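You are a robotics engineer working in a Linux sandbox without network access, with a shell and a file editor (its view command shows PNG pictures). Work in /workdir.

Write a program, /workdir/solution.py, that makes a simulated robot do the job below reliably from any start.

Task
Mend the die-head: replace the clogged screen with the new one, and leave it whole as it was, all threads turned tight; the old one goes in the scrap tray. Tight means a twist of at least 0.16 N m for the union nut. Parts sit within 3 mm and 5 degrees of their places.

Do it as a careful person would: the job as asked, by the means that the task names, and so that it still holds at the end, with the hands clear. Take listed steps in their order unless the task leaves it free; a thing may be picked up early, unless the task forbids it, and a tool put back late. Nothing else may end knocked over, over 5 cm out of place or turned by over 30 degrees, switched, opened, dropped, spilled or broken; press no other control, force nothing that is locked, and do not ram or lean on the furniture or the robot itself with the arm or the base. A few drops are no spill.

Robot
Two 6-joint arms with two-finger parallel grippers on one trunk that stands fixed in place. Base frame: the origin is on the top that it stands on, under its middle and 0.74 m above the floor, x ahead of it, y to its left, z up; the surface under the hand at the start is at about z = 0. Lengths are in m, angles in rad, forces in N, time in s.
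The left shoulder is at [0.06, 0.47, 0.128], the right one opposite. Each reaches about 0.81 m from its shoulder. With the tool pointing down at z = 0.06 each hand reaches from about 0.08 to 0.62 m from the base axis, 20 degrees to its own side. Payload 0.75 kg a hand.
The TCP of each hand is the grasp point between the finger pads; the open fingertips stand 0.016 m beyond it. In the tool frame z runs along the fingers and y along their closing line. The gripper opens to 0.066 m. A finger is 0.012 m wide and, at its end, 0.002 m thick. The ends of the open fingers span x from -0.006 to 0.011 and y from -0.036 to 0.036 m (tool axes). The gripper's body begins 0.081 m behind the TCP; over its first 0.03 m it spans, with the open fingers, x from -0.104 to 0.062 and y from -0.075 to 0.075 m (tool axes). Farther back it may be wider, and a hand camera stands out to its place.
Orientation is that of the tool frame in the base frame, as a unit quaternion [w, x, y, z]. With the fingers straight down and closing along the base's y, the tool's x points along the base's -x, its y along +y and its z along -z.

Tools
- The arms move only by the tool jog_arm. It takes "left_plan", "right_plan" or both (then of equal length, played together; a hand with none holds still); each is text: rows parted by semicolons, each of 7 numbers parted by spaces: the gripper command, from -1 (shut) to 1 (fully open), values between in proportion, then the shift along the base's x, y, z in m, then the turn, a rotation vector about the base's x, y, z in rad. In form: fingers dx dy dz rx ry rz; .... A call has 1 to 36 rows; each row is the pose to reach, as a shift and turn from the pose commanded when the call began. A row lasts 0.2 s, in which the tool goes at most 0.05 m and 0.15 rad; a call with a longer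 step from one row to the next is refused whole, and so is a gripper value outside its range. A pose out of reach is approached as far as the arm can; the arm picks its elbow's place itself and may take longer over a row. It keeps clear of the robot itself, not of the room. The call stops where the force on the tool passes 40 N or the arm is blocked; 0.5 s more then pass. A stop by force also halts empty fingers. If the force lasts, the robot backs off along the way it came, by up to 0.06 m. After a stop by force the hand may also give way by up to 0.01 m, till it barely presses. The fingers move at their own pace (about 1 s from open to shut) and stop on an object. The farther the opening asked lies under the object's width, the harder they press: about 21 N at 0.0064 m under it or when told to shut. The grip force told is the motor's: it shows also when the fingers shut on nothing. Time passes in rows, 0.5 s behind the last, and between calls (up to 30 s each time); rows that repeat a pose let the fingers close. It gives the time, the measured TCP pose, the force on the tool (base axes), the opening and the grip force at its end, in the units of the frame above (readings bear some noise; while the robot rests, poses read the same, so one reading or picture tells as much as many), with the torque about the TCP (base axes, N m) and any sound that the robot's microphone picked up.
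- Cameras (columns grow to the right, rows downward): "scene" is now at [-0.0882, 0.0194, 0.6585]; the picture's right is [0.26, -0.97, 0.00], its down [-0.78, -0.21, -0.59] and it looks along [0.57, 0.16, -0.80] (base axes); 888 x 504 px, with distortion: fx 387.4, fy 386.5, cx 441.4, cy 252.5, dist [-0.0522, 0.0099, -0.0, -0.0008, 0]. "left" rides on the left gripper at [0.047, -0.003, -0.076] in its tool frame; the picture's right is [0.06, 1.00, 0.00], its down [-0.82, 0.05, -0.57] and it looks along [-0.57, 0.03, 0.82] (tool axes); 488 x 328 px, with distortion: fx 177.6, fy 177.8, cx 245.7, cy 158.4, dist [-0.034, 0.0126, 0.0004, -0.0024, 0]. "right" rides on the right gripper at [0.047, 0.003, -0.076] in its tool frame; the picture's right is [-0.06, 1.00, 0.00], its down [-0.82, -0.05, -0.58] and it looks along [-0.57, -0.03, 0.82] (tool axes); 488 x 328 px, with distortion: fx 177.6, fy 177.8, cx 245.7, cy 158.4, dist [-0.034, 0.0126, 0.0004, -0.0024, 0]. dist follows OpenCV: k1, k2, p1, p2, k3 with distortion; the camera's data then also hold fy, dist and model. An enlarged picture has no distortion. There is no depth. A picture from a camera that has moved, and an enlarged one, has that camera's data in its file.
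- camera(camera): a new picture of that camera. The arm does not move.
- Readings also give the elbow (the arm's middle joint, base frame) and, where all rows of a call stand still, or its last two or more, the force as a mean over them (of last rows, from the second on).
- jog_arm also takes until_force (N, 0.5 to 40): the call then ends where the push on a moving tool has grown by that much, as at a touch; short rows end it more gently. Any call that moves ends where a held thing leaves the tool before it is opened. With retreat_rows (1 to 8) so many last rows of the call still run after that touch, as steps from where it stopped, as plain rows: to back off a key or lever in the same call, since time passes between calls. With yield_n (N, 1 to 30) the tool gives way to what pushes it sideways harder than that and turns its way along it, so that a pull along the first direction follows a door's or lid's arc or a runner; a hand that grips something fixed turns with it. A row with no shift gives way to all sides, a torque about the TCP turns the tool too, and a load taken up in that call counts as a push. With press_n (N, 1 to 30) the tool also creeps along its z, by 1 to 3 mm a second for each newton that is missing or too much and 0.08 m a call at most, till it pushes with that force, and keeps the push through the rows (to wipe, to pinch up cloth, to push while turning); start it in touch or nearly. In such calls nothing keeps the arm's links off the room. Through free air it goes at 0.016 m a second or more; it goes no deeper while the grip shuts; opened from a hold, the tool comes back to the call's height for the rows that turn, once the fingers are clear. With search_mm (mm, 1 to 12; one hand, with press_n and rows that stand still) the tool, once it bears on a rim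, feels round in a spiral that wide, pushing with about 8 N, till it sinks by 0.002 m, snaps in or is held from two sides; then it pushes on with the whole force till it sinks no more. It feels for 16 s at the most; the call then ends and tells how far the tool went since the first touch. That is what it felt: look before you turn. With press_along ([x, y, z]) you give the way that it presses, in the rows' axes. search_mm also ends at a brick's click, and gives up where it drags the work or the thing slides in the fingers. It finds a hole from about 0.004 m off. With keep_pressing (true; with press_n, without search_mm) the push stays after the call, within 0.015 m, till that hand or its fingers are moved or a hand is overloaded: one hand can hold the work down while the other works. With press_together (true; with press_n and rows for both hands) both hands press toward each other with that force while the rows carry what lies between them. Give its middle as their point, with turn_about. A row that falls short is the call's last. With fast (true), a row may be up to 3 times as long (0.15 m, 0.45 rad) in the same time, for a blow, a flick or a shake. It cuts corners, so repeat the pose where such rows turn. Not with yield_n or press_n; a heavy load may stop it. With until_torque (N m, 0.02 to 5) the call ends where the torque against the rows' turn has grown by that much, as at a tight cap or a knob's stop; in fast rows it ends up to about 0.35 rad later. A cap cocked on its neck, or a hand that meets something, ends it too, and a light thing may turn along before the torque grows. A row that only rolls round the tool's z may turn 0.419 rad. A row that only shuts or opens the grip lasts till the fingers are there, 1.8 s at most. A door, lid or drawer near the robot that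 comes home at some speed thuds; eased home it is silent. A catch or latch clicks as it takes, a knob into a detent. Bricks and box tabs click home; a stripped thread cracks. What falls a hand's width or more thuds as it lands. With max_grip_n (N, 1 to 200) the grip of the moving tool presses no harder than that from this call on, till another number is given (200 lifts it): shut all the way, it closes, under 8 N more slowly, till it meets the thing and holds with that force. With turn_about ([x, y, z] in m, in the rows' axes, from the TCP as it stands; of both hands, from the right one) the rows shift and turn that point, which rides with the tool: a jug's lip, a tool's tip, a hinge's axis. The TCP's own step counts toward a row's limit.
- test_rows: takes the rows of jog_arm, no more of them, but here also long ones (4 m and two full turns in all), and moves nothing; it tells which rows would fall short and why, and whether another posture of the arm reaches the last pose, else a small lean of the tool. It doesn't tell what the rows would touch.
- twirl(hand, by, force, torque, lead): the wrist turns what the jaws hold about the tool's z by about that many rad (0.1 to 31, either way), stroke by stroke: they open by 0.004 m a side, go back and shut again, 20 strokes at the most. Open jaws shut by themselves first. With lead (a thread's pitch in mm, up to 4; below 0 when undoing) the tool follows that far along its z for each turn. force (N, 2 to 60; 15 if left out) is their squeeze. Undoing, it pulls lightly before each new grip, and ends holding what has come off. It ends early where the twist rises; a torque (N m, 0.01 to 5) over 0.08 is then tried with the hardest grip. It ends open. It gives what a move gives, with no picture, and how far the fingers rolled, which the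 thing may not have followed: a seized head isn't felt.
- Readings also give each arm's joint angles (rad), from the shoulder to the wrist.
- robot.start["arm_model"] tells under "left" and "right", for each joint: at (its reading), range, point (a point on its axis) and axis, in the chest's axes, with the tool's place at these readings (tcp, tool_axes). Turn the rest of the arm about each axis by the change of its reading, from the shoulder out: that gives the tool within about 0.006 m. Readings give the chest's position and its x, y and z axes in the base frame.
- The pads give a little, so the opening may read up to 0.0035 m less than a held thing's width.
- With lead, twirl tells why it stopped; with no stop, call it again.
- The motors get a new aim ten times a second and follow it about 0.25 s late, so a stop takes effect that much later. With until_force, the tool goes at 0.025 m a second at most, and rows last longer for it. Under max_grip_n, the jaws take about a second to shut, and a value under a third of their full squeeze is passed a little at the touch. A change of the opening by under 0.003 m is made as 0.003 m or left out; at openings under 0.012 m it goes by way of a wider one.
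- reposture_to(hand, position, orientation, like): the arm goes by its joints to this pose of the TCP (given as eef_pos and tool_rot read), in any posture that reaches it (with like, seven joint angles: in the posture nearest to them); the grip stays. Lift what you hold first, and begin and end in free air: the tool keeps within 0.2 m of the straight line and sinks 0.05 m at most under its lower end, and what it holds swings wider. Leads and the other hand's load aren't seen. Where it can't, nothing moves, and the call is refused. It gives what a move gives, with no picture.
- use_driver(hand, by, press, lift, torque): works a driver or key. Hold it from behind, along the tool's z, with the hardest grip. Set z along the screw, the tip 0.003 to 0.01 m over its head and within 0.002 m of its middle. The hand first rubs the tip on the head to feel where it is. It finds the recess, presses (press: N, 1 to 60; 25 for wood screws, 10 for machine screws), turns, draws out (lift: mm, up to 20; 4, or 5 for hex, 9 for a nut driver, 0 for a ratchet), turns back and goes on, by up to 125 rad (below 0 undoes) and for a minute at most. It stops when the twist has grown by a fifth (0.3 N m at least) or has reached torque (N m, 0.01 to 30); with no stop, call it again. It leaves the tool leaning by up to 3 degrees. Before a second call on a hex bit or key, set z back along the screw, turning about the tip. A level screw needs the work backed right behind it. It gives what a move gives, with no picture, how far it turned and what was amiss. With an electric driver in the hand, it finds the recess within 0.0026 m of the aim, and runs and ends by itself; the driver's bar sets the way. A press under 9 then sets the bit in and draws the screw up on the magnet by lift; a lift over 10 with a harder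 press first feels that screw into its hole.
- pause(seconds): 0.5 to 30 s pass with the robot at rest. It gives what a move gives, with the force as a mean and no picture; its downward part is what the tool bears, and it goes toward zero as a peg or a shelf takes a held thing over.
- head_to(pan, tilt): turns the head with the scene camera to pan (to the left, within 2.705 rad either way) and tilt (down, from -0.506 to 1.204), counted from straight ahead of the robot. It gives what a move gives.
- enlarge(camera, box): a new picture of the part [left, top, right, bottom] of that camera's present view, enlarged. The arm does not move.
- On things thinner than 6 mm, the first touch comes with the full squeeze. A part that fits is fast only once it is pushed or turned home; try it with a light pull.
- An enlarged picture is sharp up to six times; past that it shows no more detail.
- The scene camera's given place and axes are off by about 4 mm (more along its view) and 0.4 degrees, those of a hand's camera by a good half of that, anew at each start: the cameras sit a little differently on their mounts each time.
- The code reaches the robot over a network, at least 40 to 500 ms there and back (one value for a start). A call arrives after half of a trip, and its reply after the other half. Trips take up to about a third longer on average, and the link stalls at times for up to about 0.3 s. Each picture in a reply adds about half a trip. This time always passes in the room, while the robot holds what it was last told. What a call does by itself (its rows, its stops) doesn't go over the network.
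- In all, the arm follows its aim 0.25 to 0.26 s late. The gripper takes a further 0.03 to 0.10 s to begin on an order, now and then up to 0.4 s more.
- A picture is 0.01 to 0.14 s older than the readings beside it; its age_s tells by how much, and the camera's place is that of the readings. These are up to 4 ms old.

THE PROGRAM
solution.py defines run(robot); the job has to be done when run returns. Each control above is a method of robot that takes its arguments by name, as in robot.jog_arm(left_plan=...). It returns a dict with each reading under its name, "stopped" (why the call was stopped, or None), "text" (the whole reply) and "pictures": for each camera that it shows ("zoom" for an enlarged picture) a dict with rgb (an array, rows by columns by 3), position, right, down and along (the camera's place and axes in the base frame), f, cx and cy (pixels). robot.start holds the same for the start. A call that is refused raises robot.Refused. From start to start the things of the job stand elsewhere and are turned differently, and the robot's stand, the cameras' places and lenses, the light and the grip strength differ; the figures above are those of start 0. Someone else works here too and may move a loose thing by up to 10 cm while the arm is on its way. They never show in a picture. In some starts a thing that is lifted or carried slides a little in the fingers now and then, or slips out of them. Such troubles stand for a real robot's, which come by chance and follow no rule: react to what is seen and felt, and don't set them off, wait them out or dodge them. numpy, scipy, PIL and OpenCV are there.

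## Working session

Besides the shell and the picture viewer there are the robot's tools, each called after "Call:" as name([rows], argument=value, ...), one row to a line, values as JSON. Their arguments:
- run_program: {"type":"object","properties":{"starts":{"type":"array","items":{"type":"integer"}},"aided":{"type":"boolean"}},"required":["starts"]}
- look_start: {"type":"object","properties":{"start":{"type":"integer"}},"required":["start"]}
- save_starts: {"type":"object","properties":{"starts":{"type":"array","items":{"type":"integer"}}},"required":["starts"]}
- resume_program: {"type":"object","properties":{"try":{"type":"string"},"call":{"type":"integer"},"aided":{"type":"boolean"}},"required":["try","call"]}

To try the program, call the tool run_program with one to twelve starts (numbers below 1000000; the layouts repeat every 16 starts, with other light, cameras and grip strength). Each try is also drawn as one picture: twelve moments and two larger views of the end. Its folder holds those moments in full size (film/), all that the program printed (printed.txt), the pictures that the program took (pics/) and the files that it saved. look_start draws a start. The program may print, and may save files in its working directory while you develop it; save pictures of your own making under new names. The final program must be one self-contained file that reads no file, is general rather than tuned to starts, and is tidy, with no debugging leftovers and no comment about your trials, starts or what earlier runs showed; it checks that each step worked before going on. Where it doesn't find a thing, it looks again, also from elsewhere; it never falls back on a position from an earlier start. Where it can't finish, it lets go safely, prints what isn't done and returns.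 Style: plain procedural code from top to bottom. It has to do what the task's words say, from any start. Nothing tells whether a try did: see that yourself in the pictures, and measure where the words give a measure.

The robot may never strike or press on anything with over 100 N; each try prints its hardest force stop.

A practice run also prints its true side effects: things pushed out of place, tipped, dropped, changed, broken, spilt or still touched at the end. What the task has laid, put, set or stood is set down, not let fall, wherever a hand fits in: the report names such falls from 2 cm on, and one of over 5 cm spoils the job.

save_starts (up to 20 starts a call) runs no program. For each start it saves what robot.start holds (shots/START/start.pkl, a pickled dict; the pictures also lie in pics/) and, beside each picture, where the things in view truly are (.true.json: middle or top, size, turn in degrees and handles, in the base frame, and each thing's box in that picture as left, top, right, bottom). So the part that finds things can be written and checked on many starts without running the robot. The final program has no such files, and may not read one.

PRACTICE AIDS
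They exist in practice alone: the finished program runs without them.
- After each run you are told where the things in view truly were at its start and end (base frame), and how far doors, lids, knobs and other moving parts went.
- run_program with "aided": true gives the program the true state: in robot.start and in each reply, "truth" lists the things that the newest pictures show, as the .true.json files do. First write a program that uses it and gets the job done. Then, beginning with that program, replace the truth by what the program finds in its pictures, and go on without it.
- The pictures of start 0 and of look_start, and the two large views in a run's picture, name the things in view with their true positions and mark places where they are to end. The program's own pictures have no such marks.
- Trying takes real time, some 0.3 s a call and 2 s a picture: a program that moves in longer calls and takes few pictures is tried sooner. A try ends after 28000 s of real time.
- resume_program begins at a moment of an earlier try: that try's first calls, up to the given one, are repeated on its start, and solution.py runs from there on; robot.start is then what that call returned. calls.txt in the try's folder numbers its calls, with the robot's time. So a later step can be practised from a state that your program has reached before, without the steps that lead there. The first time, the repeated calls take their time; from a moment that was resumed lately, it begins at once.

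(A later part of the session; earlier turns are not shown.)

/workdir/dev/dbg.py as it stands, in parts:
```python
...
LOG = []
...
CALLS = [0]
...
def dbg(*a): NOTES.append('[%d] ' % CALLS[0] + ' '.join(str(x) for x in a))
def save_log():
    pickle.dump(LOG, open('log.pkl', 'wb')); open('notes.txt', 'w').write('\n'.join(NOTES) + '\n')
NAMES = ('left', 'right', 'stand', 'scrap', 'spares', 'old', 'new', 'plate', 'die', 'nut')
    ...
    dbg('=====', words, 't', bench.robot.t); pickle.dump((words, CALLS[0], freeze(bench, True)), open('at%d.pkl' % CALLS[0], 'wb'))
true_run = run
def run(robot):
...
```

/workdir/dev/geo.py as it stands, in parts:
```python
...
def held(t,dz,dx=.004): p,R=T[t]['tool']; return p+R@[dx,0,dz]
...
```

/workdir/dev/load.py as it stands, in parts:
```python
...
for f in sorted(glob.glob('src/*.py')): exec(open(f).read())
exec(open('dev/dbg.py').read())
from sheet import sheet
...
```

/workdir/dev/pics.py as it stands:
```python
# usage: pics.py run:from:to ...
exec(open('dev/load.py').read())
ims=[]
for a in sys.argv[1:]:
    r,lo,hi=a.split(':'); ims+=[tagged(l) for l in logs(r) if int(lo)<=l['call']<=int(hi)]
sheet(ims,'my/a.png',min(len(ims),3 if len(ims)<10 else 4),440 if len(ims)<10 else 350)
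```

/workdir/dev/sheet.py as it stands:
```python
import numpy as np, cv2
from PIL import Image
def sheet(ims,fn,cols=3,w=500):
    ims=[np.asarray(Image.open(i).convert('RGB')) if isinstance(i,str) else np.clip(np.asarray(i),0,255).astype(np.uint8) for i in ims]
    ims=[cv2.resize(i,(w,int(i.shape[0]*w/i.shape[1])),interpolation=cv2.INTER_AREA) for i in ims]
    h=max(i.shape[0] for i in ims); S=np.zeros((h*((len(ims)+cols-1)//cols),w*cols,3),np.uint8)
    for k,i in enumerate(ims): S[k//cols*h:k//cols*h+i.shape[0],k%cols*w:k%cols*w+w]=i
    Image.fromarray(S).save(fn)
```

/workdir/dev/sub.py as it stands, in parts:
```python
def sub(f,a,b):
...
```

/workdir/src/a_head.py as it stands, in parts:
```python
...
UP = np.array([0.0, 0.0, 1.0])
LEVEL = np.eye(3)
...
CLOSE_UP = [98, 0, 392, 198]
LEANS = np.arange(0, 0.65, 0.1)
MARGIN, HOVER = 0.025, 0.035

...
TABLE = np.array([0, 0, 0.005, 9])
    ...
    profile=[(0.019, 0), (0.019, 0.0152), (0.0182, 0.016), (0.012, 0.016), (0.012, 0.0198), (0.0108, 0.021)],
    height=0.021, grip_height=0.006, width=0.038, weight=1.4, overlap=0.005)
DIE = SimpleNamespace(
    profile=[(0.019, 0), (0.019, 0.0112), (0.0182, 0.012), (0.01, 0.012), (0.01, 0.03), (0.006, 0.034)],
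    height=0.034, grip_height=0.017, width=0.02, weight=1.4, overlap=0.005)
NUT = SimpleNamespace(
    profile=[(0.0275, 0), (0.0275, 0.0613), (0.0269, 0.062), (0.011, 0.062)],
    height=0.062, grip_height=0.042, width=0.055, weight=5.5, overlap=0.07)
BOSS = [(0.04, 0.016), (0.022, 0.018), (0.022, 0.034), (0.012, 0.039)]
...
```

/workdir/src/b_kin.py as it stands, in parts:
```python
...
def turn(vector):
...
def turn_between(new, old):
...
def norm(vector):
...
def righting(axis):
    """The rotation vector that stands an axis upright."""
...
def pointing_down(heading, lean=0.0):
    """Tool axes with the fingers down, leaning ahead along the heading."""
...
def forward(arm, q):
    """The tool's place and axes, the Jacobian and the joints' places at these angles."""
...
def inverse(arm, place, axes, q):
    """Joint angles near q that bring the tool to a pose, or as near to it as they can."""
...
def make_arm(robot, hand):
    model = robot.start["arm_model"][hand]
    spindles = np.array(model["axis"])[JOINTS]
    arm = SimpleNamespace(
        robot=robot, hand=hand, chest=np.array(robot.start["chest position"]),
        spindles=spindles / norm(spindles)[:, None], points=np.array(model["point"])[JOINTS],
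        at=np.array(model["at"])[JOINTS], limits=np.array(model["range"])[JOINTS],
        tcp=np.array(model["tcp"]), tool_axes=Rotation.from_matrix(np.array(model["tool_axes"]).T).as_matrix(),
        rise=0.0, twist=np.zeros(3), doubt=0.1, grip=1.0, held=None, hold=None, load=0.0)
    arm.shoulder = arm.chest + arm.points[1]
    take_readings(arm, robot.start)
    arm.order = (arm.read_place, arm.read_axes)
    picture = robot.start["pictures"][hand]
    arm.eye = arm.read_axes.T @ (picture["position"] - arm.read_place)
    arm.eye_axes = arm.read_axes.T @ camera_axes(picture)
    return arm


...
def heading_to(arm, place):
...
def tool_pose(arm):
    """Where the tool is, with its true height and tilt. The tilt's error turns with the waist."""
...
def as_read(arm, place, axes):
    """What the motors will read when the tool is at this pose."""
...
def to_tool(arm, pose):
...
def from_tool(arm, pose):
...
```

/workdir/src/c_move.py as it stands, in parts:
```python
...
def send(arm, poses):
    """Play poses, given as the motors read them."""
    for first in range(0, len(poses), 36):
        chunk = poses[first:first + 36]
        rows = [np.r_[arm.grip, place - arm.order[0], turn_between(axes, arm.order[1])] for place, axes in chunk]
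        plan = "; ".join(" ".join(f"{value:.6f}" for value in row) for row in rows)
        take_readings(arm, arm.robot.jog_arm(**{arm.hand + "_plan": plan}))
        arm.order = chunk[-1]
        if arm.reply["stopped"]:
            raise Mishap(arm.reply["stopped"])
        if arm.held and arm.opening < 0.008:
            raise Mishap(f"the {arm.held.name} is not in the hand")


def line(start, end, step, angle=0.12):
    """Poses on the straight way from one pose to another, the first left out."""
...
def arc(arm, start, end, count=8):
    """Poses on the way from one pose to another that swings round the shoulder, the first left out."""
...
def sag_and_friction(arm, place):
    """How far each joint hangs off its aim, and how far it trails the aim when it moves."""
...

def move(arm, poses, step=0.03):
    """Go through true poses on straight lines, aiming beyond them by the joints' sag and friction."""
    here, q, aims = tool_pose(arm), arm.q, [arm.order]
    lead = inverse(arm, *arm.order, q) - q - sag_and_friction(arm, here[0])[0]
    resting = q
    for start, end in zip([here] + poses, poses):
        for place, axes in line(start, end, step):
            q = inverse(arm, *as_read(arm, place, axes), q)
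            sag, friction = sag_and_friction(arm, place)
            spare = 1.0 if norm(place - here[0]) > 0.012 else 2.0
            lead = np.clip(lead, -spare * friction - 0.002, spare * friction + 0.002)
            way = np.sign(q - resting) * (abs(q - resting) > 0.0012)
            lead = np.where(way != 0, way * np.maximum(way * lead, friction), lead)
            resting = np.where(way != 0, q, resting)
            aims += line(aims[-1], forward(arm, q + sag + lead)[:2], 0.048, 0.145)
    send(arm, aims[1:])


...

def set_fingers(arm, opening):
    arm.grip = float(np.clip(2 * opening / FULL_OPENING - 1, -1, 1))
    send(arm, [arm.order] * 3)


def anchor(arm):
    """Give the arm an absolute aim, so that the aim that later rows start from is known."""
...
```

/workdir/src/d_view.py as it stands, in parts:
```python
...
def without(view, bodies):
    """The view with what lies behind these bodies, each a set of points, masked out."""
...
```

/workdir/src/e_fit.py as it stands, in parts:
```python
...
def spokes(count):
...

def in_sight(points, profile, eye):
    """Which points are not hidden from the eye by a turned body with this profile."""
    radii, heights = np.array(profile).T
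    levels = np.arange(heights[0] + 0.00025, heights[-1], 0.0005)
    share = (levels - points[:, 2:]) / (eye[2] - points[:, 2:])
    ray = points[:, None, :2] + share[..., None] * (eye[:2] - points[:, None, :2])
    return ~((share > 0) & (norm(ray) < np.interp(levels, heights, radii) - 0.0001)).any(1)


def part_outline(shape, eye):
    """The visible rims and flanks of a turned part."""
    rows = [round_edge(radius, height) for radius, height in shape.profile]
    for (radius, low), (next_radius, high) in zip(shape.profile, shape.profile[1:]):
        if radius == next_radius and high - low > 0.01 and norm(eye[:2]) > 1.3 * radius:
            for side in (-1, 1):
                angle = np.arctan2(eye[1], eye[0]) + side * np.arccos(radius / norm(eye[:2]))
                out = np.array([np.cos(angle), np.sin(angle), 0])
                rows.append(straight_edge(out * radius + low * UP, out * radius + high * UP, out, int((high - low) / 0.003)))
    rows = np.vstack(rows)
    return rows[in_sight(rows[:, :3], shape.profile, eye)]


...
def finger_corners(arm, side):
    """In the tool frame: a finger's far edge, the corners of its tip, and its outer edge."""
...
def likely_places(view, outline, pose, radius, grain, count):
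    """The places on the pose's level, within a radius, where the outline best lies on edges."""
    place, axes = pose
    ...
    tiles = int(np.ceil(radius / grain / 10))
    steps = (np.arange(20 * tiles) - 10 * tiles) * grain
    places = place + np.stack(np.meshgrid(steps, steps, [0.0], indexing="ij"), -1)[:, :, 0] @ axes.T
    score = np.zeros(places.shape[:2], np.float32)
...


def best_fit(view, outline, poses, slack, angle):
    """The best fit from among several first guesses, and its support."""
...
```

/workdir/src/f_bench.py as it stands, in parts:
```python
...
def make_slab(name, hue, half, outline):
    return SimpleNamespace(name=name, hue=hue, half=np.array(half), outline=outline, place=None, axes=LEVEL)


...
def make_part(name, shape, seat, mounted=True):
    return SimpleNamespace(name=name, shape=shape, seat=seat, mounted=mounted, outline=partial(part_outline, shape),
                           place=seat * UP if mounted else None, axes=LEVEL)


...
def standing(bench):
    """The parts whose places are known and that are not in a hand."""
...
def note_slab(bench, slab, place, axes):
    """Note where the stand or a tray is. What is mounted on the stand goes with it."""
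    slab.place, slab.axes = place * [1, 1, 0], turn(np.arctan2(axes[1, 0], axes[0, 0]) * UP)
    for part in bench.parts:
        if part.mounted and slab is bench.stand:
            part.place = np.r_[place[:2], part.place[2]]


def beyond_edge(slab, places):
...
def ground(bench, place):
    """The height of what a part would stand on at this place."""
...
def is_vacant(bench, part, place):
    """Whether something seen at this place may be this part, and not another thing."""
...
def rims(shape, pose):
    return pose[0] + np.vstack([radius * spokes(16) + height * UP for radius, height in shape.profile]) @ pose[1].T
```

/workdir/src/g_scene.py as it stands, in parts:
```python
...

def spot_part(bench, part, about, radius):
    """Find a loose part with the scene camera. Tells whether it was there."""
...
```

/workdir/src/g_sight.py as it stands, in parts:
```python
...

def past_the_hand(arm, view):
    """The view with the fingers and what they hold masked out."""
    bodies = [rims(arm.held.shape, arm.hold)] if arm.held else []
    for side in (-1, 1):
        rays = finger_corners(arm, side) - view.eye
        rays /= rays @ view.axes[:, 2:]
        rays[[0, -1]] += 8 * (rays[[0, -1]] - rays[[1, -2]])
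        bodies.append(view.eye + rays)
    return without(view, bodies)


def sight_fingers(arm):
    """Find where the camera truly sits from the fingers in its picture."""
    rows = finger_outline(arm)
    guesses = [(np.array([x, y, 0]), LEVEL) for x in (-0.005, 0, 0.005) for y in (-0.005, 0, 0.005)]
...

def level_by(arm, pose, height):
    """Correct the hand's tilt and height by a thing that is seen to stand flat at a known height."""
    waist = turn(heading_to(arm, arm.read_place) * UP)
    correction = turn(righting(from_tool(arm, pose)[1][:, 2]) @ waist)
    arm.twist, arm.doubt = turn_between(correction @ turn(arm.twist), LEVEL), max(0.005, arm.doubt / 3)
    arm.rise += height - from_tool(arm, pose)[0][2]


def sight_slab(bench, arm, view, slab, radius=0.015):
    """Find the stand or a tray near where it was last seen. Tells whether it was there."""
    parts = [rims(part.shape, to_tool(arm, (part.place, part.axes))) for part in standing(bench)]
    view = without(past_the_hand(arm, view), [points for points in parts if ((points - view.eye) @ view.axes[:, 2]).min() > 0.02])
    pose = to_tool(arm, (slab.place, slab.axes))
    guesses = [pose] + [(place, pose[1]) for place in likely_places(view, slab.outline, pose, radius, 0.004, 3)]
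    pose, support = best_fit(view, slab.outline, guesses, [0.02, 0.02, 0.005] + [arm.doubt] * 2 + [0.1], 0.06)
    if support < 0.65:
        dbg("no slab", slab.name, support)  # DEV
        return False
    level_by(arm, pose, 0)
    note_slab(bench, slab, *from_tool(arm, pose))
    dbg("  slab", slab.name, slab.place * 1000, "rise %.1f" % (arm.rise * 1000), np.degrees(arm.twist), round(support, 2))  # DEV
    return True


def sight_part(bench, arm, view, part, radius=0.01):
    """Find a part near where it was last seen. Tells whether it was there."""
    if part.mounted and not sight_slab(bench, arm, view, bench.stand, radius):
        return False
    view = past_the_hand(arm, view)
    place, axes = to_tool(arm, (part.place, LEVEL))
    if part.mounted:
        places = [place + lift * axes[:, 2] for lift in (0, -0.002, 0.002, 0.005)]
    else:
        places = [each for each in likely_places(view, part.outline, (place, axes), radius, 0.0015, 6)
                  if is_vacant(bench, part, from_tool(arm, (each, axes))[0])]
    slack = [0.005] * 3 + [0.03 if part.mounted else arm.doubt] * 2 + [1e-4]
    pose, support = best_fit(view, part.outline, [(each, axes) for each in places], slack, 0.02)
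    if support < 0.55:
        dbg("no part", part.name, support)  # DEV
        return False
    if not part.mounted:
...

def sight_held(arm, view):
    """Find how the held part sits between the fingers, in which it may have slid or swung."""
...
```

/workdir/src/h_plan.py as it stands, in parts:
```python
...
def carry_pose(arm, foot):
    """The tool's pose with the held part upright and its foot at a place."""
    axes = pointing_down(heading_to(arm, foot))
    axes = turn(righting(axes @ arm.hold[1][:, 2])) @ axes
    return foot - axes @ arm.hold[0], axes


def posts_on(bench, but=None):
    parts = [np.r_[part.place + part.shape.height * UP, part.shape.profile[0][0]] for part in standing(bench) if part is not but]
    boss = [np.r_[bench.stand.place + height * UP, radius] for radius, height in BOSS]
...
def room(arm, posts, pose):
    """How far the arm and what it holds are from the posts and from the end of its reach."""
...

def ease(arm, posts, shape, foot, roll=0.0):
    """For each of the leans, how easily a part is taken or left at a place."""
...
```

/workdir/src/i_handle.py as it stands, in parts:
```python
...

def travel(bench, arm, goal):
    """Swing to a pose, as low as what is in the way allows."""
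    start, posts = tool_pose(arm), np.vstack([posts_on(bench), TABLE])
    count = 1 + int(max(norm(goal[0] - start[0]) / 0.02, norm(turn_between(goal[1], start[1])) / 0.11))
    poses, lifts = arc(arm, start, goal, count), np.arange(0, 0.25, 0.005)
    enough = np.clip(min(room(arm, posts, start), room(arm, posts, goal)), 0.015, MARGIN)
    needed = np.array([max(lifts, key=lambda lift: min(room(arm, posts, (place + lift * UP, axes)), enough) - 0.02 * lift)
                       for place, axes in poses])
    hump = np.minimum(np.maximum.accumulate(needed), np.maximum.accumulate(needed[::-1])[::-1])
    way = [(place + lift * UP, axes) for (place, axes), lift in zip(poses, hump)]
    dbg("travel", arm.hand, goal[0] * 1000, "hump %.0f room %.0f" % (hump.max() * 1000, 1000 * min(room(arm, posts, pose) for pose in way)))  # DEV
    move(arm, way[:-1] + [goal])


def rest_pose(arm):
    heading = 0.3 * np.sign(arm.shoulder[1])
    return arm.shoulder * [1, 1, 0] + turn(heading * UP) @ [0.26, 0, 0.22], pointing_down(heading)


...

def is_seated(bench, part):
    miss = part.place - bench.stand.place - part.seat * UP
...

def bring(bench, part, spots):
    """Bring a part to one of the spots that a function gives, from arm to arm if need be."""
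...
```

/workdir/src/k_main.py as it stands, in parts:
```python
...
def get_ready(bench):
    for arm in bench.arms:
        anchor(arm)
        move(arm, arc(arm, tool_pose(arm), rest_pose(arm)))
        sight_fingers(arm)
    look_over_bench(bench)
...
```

View /workdir/my/b.png

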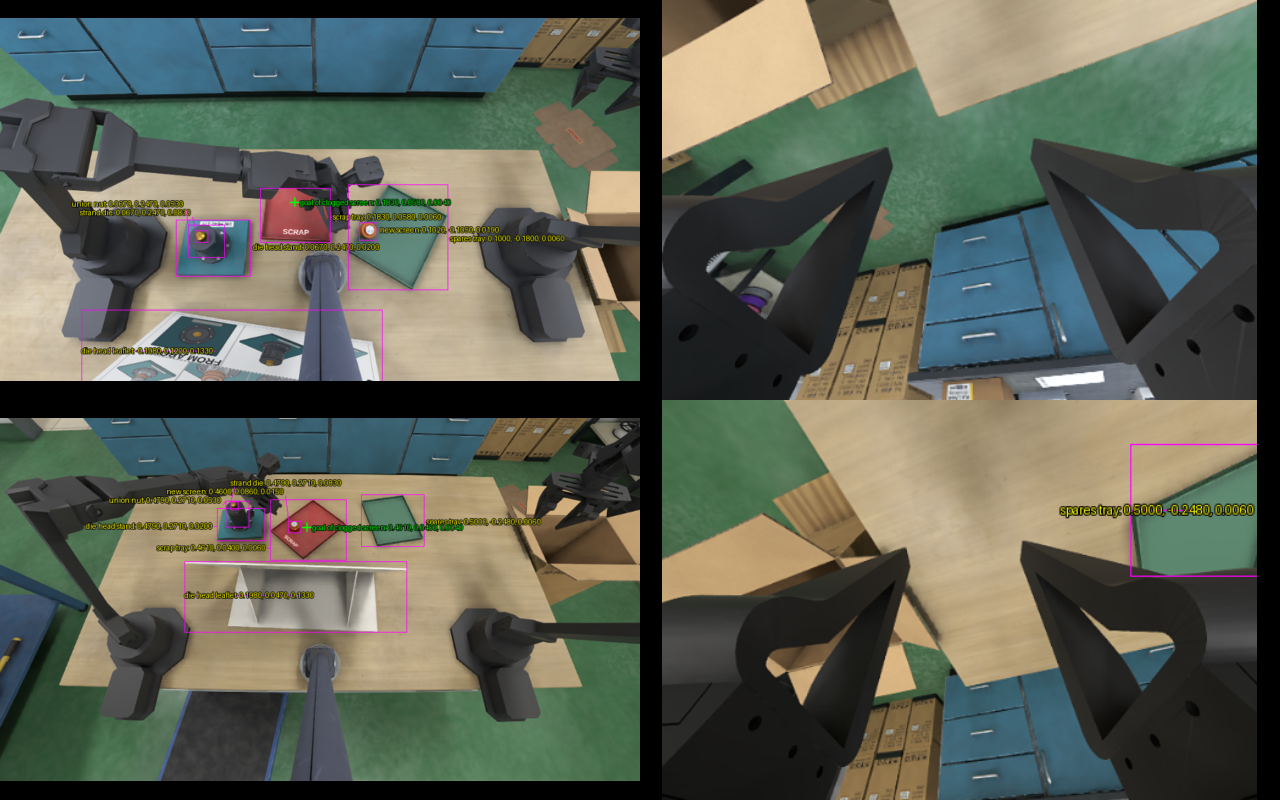

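```bash
cd /workdir
f(){ awk -v a=$2 -v b=$3 '{n=substr($1,2)+0; if(n>=a&&n<=b) print}' runs/$1/notes.txt | grep -v settle | cut -c1-170; }; f 022_start0 260 270; f 022_start0 288 293; grep "way breaker" runs/022_start0/notes.txt; f 022_start3 296 309; f 022_start3 333 338;  grep "way breaker" runs/022_start3/notes.txt
python dev/pics.py 022_start0:262:265 022_start3:301:302 022_start3:307:307 021_start2:288:288
```

```text
[260] travel left [510.5 445.7  72. ] hump 5 room 25
[262]   part new screen [507.4 446.2   0. ] [ 0. -0.] rise 2.9 [-0.5  0.9 -0. ] 0.68
[264] no part new screen 0.5044986783768519
[265]   part new screen [506.8 445.8  -0. ] [-0. -0.] rise 2.2 [-0.6  1.  -0. ] 0.73
[265]   aim [-0.3 -0.5  1.1]
[267]   part new screen [506.5 445.1   0. ] [-0. -0.] rise 1.0 [-0.8  1.  -0. ] 0.78
[267]   aim [-0.3 -0.8  2. ]
[269]   part new screen [506.1 444.9   0. ] [-0. -0.] rise 1.4 [-1.  1. -0.] 0.76
[269]   aim [-0.1 -0.3  0.8]
[270] shut t 463.3 p [511.4 444.8  22.7] F [2.4, 1.2, -0.1] open 0.037 21.3
[270]     truth [('new screen', [0.507, 0.445, 0.011], 66.0, 0)]
[288] travel left [285.4 521.6  72. ] hump 25 room 25
[290] no part breaker plate 0.056237637033795605
[290]   part breaker plate [214.9 578.3   0. ] [-0. -0.] rise 0.8 [-1.7  0.5 -0. ] 0.72
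[290] travel left [218.4 580.7  72. ] hump 0 room 35
[292]   part breaker plate [214.3 581.1   0. ] [-0.  0.] rise 0.8 [-1.6  0.6 -0. ] 0.76
[200] way breaker plate left 0.0 0.0 [280. 520.   0.] ease 40 True
[287] way breaker plate left 0.0 0.0 [523.  288.4  50. ] ease 40 True
[297] travel left [494.8 400.   72. ] hump 0 room 29
[299]   part new screen [490.8 402.    0. ] [ 0. -0.] rise 3.3 [ 0.2 -0.8  0. ] 0.7
[301] no part new screen 0.4535835963536885
[302]   part new screen [490.9 401.4   0. ] [-0. -0.] rise 3.5 [ 0.2 -0.8  0. ] 0.66
[302]   aim [-0.8 -0.4  0.2]
[305]   part new screen [491.  401.4   0. ] [ 0. -0.] rise 3.3 [ 0.1 -0.9  0. ] 0.56
[305]   aim [0.6 0.6 1.5]
[307] no part new screen 0.5485959240424731
[308]   part new screen [489.3 401.4   0. ] [-0. -0.] rise 2.2 [ 0.1 -0.8  0. ] 0.63
[308]   aim [-1.5  0.7  0.1]
[333] travel left [297.1 491.6  72.3] hump 25 room 26
[335] no part breaker plate 0.3666870664940639
[335]   part breaker plate [273.5 438.5   0. ] [-0.  0.] rise 1.6 [-0.1 -0.9  0. ] 0.65
[335] travel left [276.2 438.1  72.3] hump 0 room 35
[337]   part breaker plate [272.8 438.7   0. ] [-0. -0.] rise 1.6 [-0.2 -0.9  0. ] 0.63
[205] way breaker plate left 0.1 0.0 [295. 490.   0.] ease 38 True
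[332] way breaker plate left 0.1 0.0 [537.4 227.   50. ] ease 38 True
```

View /workdir/my/a.png

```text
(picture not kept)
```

```bash
cd /workdir && cp -r src dev/src_v1 && python - <<'E'
exec(open('/workdir/dev/sub.py').read())
def between(f,a,b,new):
    f='/workdir/'+f; s=open(f).read(); i=s.index(a); j=s.index(b,i) if b else len(s); open(f,'w').write(s[:i]+new+s[j:])
sub('src/a_head.py','height=0.021, grip_height=0.006,','bore=0.0125, height=0.021, grip_height=0.006, waist=0.008,')
sub('src/a_head.py','height=0.034, grip_height=0.017,','bore=0.0125, height=0.034, grip_height=0.017, waist=0.021,')
sub('src/a_head.py','height=0.062, grip_height=0.042,','bore=0.0225, height=0.062, grip_height=0.042, waist=0.035,')
sub('src/a_head.py','LEANS = np.arange(0, 0.65, 0.1)\n','LEANS, UTMOST_LEAN = np.arange(0, 0.65, 0.1), 0.7\n')
sub('src/b_kin.py','load=0.0)','load=0.0, stickiness=np.ones((2, 6)))')
sub('src/c_move.py','''        if arm.reply["stopped"]:
            raise''','''        if arm.reply["stopped"]:
            if "left the tool" in arm.reply["stopped"]:
                arm.load = 0.0
            arm.order = idle_order(arm)
            raise''')
between('src/c_move.py','def move(','def set_fingers','''def idle_order(arm):
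    """The aim at which the arm stays where it is."""
    return forward(arm, arm.q + sag_and_friction(arm, arm.read_place)[0])[:2]


def move(arm, poses, step=0.03, free=False):
    """Go through true poses on straight lines, aiming beyond them by the joints' sag and friction.

    A move through free air also teaches how sticky each joint is, either way."""
    here, q, aims = tool_pose(arm), arm.q, [arm.order]
    lead = inverse(arm, *arm.order, q) - q - sag_and_friction(arm, here[0])[0]
    resting, last_way = q, np.zeros(6)
    for start, end in zip([here] + poses, poses):
        for place, axes in line(start, end, step):
            q = inverse(arm, *as_read(arm, place, axes), q)
            sag, friction = sag_and_friction(arm, place)
            way = np.sign(q - resting) * (abs(q - resting) > 0.0012)
            back, forth = arm.stickiness * friction
            lead = np.select([way < 0, way > 0], [-back, forth], np.clip(lead, -back, forth))
            resting, last_way = np.where(way, q, resting), np.where(way, way, last_way)
            aims += line(aims[-1], forward(arm, q + sag + lead)[:2], 0.048, 0.145)
    before = arm.q  # DEV
    send(arm, aims[1:])
    dev_move(arm, before, q, last_way, sag, friction, lead, free)  # DEV
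    if free:
        shortfall = np.clip(last_way * (q - arm.q) / friction, -1, 1)
        arm.stickiness = np.clip(arm.stickiness + 0.35 * shortfall * [last_way < 0, last_way > 0], 0, 2.5)


def settle(arm, place, axes, within, step=0.01):
    """Go to a true pose and correct until the tool is there."""
    for _ in range(5):
        move(arm, [(place, axes)], step, free=True)
        miss = place - tool_pose(arm)[0]
        dbg("   settle", miss * 1000)  # DEV
        if norm(miss[:2]) < within and abs(miss[2]) < 1.5 * within:
            break


''')
between('src/e_fit.py','def in_sight','def part_outline','''def in_sight(points, profile, eye):
    """Which points are not hidden from the eye by a turned body with this profile."""
    radii, heights = np.array(profile).T
    rays = points[:, None] + np.geomspace(0.0005, 0.07, 30)[:, None] * ((eye - points) / norm(eye - points)[:, None])[:, None]
    return ~(norm(rays[..., :2]) < np.interp(rays[..., 2], heights, radii, 0, 0) - 0.0001).any(1)


''')
sub('src/e_fit.py','for radius, height in shape.profile]','for radius, height in [(shape.bore, 0)] + shape.profile]')
sub('src/e_fit.py','[:, :, 0] @ axes.T','[:, :, 0]')
sub('src/f_bench.py','place=seat * UP if mounted else None, axes=LEVEL)','place=seat * UP if mounted else None, axes=LEVEL, astray=False)')
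open('src/f_bench.py','a').write('''def sink(shape, axes):
    """How far below the middle of its foot a tilted part reaches."""
    return -rims(shape, (np.zeros(3), axes))[:, 2].min()


def summit(part):
    """The place over a part's middle at the height of its highest point."""
    return np.r_[(part.place + part.shape.waist * part.axes[:, 2])[:2], rims(part.shape, (part.place, part.axes))[:, 2].max()]


def is_upright(axes):
    return axes[2, 2] > np.cos(0.07)


def is_seated(bench, part):
    miss = part.place - bench.stand.place - part.seat * UP
    return part.mounted and norm(miss[:2]) < 0.0025 and miss[2] < 0.0015 and part.axes[2, 2] > np.cos(0.045)


''')
between('src/i_handle.py','def is_seated','def bring','')
between('src/g_sight.py','def past_the_hand','def sight_fingers','''def past_the_hand(arm, view):
    """The view in the base frame, with the fingers and what they hold masked out."""
    bodies = [rims(arm.held.shape, arm.hold)] if arm.held else []
    for side in (-1, 1):
        rays = finger_corners(arm, side) - view.eye
        rays /= rays @ view.axes[:, 2:]
        rays[[0, -1]] += 8 * (rays[[0, -1]] - rays[[1, -2]])
        bodies.append(view.eye + rays)
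    view = without(view, bodies)
    view.eye, view.axes = from_tool(arm, (view.eye, view.axes))
    return view


''')
between('src/g_sight.py','def level_by','def sight_held','''def level_by(arm, pose, height):
    """Correct the hand's tilt and height by a thing that stands flat at a known height. Gives the thing's pose."""
    seen, waist = to_tool(arm, pose), turn(heading_to(arm, arm.read_place) * UP)
    arm.twist = turn_between(turn(righting(pose[1][:, 2]) @ waist) @ turn(arm.twist), LEVEL)
    arm.rise += height - from_tool(arm, seen)[0][2]
    arm.doubt = max(0.005, arm.doubt / 3)
    return from_tool(arm, seen)


def sight_slab(bench, arm, view, slab, radius=0.015):
    """Find the stand or a tray near where it was last seen. Tells whether it was there."""
    view = past_the_parts(bench, past_the_hand(arm, view))
    places = [slab.place, *likely_places(view, slab.outline, (slab.place, slab.axes), radius, 0.004, 3)]
    slack = [0.02, 0.02, 0.005, arm.doubt, arm.doubt, 0.1]
    pose, support = best_fit(view, slab.outline, [(place, slab.axes) for place in places], slack, 0.06)
    if support < 0.65:
        dbg("no slab", slab.name, support)  # DEV
        return False
    note_slab(bench, slab, *level_by(arm, pose, 0))
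    dbg("  slab", slab.name, slab.place * 1000, "rise %.1f" % (arm.rise * 1000), np.degrees(arm.twist), round(support, 2))  # DEV
    return True


def sight_part(bench, arm, view, part, radius=0.01):
    """Find a part near where it was last seen, and standing as it did. Tells whether it was there."""
    if part.mounted and not sight_slab(bench, arm, view, bench.stand, radius):
        return False
    view, flat = past_the_hand(arm, view), is_upright(part.axes) and not part.mounted
    if part.mounted and is_upright(part.axes):
        guesses = [(part.place + lift * UP, LEVEL) for lift in (0, -0.002, 0.002, 0.005)]
    else:
        places = likely_places(view, part.outline, (part.place, part.axes), radius, 0.0015, 6)
        guesses = [(place, part.axes) for place in places if part.mounted or is_vacant(bench, part, place)]
    pose, support = best_fit(view, part.outline, guesses, [0.005] * 3 + [arm.doubt if flat else 0.03] * 2 + [1e-4], 0.02)
    if support < 0.35 or (support < 0.5 and norm(pose[0] - part.place) > 0.01):
        dbg("no part", part.name, support)  # DEV
        return False
    part.place, part.axes = level_by(arm, pose, ground(bench, pose[0])) if flat else pose
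    dbg("  part", part.name, part.place * 1000, np.degrees(part.axes[:2, 2]), "rise %.1f" % (arm.rise * 1000), np.degrees(arm.twist), round(support, 2))  # DEV
    return True


''')
sub('src/f_bench.py','''    slab.place, slab.axes = place * [1, 1, 0], turn(np.arctan2(axes[1, 0], axes[0, 0]) * UP)
    for part in bench.parts:
        if part.mounted and slab is bench.stand:
            part.place = np.r_[place[:2], part.place[2]]
''','''    for part in bench.parts:
        if part.mounted and slab is bench.stand:
            part.place = part.place + place * [1, 1, 0] - slab.place
    slab.place, slab.axes = place * [1, 1, 0], turn(np.arctan2(axes[1, 0], axes[0, 0]) * UP)
''')
sub('src/f_bench.py','outline=outline, place=None,','outline=outline, place=np.zeros(3),')
sub('src/g_scene.py','def spot_part','''def past_the_parts(bench, view, but=None):
    """The view with the parts masked out whose places are known."""
    bodies = [rims(part.shape, (part.place, part.axes)) for part in standing(bench) if part is not but and not part.astray]
    return without(view, [points for points in bodies if ((points - view.eye) @ view.axes[:, 2]).min() > 0.02])


def rummage(bench, view, part, about, radius):
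    """The best fit near a place of a part that may stand, lean, lie or stand on its head, and its support."""
    tilts = [(0, 1), (0.3, 6), (0.6, 8), (np.pi / 2, 24)] + ([(2.0, 24)] if part.shape is DIE else [(2.8, 6), (np.pi, 1)])
    guesses = []
    for axes in turn(np.vstack([tilt * spokes(count) for tilt, count in tilts])):
        foot = about - part.shape.waist * axes[:, 2] * [1, 1, 0] + sink(part.shape, axes) * UP
        guesses += [(place, axes) for place in likely_places(view, part.outline, (foot, axes), radius, 0.002, 3)
                    if part.mounted or is_vacant(bench, part, place + part.shape.waist * axes[:, 2])]
    pose, support = best_fit(view, part.outline, guesses, [0.004] * 3 + [0.1, 0.1, 1e-4], 0.003 / norm(about - view.eye))
    dbg("rummage", part.name, about * 1000, pose and (pose[0] * 1000, np.round(pose[1][:, 2] * 100)), round(support, 2))  # DEV
    return pose, support


def spot_part''')
sub('src/h_plan.py','''    """The tool's pose with the held part upright and its foot at a place."""
    axes = pointing_down(heading_to(arm, foot))
    axes = turn(righting(axes @ arm.hold[1][:, 2])) @ axes
    return foot - axes @ arm.hold[0], axes
''','''    """The tool's pose with the held part at a place, and as upright as the hand can lean to make it."""
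    axes = pointing_down(heading_to(arm, foot))
    swing = righting(axes @ arm.hold[1][:, 2])
    axes = turn(swing * UTMOST_LEAN / max(UTMOST_LEAN, norm(swing))) @ axes
    return foot - axes @ arm.hold[0] + sink(arm.held.shape, axes @ arm.hold[1]) * UP, axes
''')
sub('src/h_plan.py','np.r_[part.place + part.shape.height * UP, part','np.r_[summit(part), part')
between('src/i_handle.py','def travel','def rest_pose','''def travel(bench, arm, goal):
    """Swing to a pose, round what is in the way rather than high over it."""
    start, posts = tool_pose(arm), np.vstack([posts_on(bench), TABLE])
    count = 2 + int(max(norm(goal[0] - start[0]) / 0.018, norm(turn_between(goal[1], start[1])) / 0.11))
    poses = arc(arm, start, goal, count)[:-1]
    enough = np.clip(min(room(arm, posts, start), room(arm, posts, goal)), 0.015, MARGIN)
    outward = [np.sin(np.pi * (index + 1) / count) * turn(heading_to(arm, place) * UP)[:, 0] for index, (place, _) in enumerate(poses)]
    routes = []
    for bow in (0, -0.04, 0.04, -0.08, 0.08, -0.12, 0.12, -0.16, 0.16) if arm.held else (0, -0.06, 0.06):
        route, hump = raised(arm, posts, [(place + bow * out, axes) for (place, axes), out in zip(poses, outward)], enough)
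        least = min(enough, *(room(arm, posts, pose) for pose in route))
        routes.append(SimpleNamespace(poses=route, worth=least - 0.05 * hump - 0.01 * abs(bow)))
        routes[-1].words = "bow %.2f hump %.0f room %.0f" % (bow, hump * 1000, least * 1000)  # DEV
    dbg("travel", arm.hand, goal[0] * 1000, max(routes, key=lambda route: route.worth).words)  # DEV
    move(arm, max(routes, key=lambda route: route.worth).poses + [goal], free=True)


''')
sub('src/h_plan.py','def ease(','''def raised(arm, posts, poses, enough):
    """The poses raised in one hump until they have enough room, and the hump's height."""
    needed = []
    for place, axes in poses:
        rooms = [room(arm, posts, (place, axes))]
        while rooms[-1] < enough - 0.001 and len(rooms) < 30:
            rooms.append(room(arm, posts, (place + 0.007 * len(rooms) * UP, axes)))
        needed.append(0.007 * np.argmax(rooms - 0.0001 * np.arange(len(rooms))))
    hump = np.minimum(np.maximum.accumulate(needed), np.maximum.accumulate(needed[::-1])[::-1])
    return [(place + lift * UP, axes) for (place, axes), lift in zip(poses, hump)], hump.max()


def ease(''')
sub('src/k_main.py','''        anchor(arm)
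        move(arm, arc(arm, tool_pose(arm), rest_pose(arm)))
''','''        arm.order = idle_order(arm)
        move(arm, arc(arm, tool_pose(arm), rest_pose(arm)))
        anchor(arm)
''')
sub('src/b_kin.py','    arm.order = (arm.read_place, arm.read_axes)\n','')
sub('dev/dbg.py','true_run = run','''MOVES = []
def dev_move(arm, *a): MOVES.append((CALLS[0], arm.hand, arm.q, arm.load, norm((arm.read_place - arm.shoulder)[:2]), arm.stickiness) + a)
true_run = run''')
sub('dev/dbg.py',"    pickle.dump(LOG, open('log.pkl', 'wb'));","    pickle.dump(MOVES, open('moves.pkl', 'wb')); pickle.dump(LOG, open('log.pkl', 'wb'));")
open('dev/sub.py','a').write('''def between(f,a,b,new):
    f='/workdir/'+f; s=open(f).read(); i=s.index(a); j=s.index(b,i) if b else len(s); open(f,'w').write(s[:i]+new+s[j:])
''')
E
ls runs/021_start2/*.pkl; grep -c settle runs/022_start{0,3,4,5}/notes.txt runs/021_start2/notes.txt
```

```text
runs/021_start2/at0.pkl
runs/021_start2/at10.pkl
runs/021_start2/at165.pkl
runs/021_start2/at209.pkl
runs/021_start2/at237.pkl
runs/021_start2/at259.pkl
runs/021_start2/at283.pkl
runs/021_start2/at314.pkl
runs/021_start2/at343.pkl
runs/021_start2/at366.pkl
runs/021_start2/at425.pkl
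runs/021_start2/at519.pkl
runs/021_start2/at62.pkl
runs/021_start2/first.pkl
runs/021_start2/log.pkl
runs/022_start0/notes.txt:110
runs/022_start3/notes.txt:185
runs/022_start4/notes.txt:124
runs/022_start5/notes.txt:173
runs/021_start2/notes.txt:138
```

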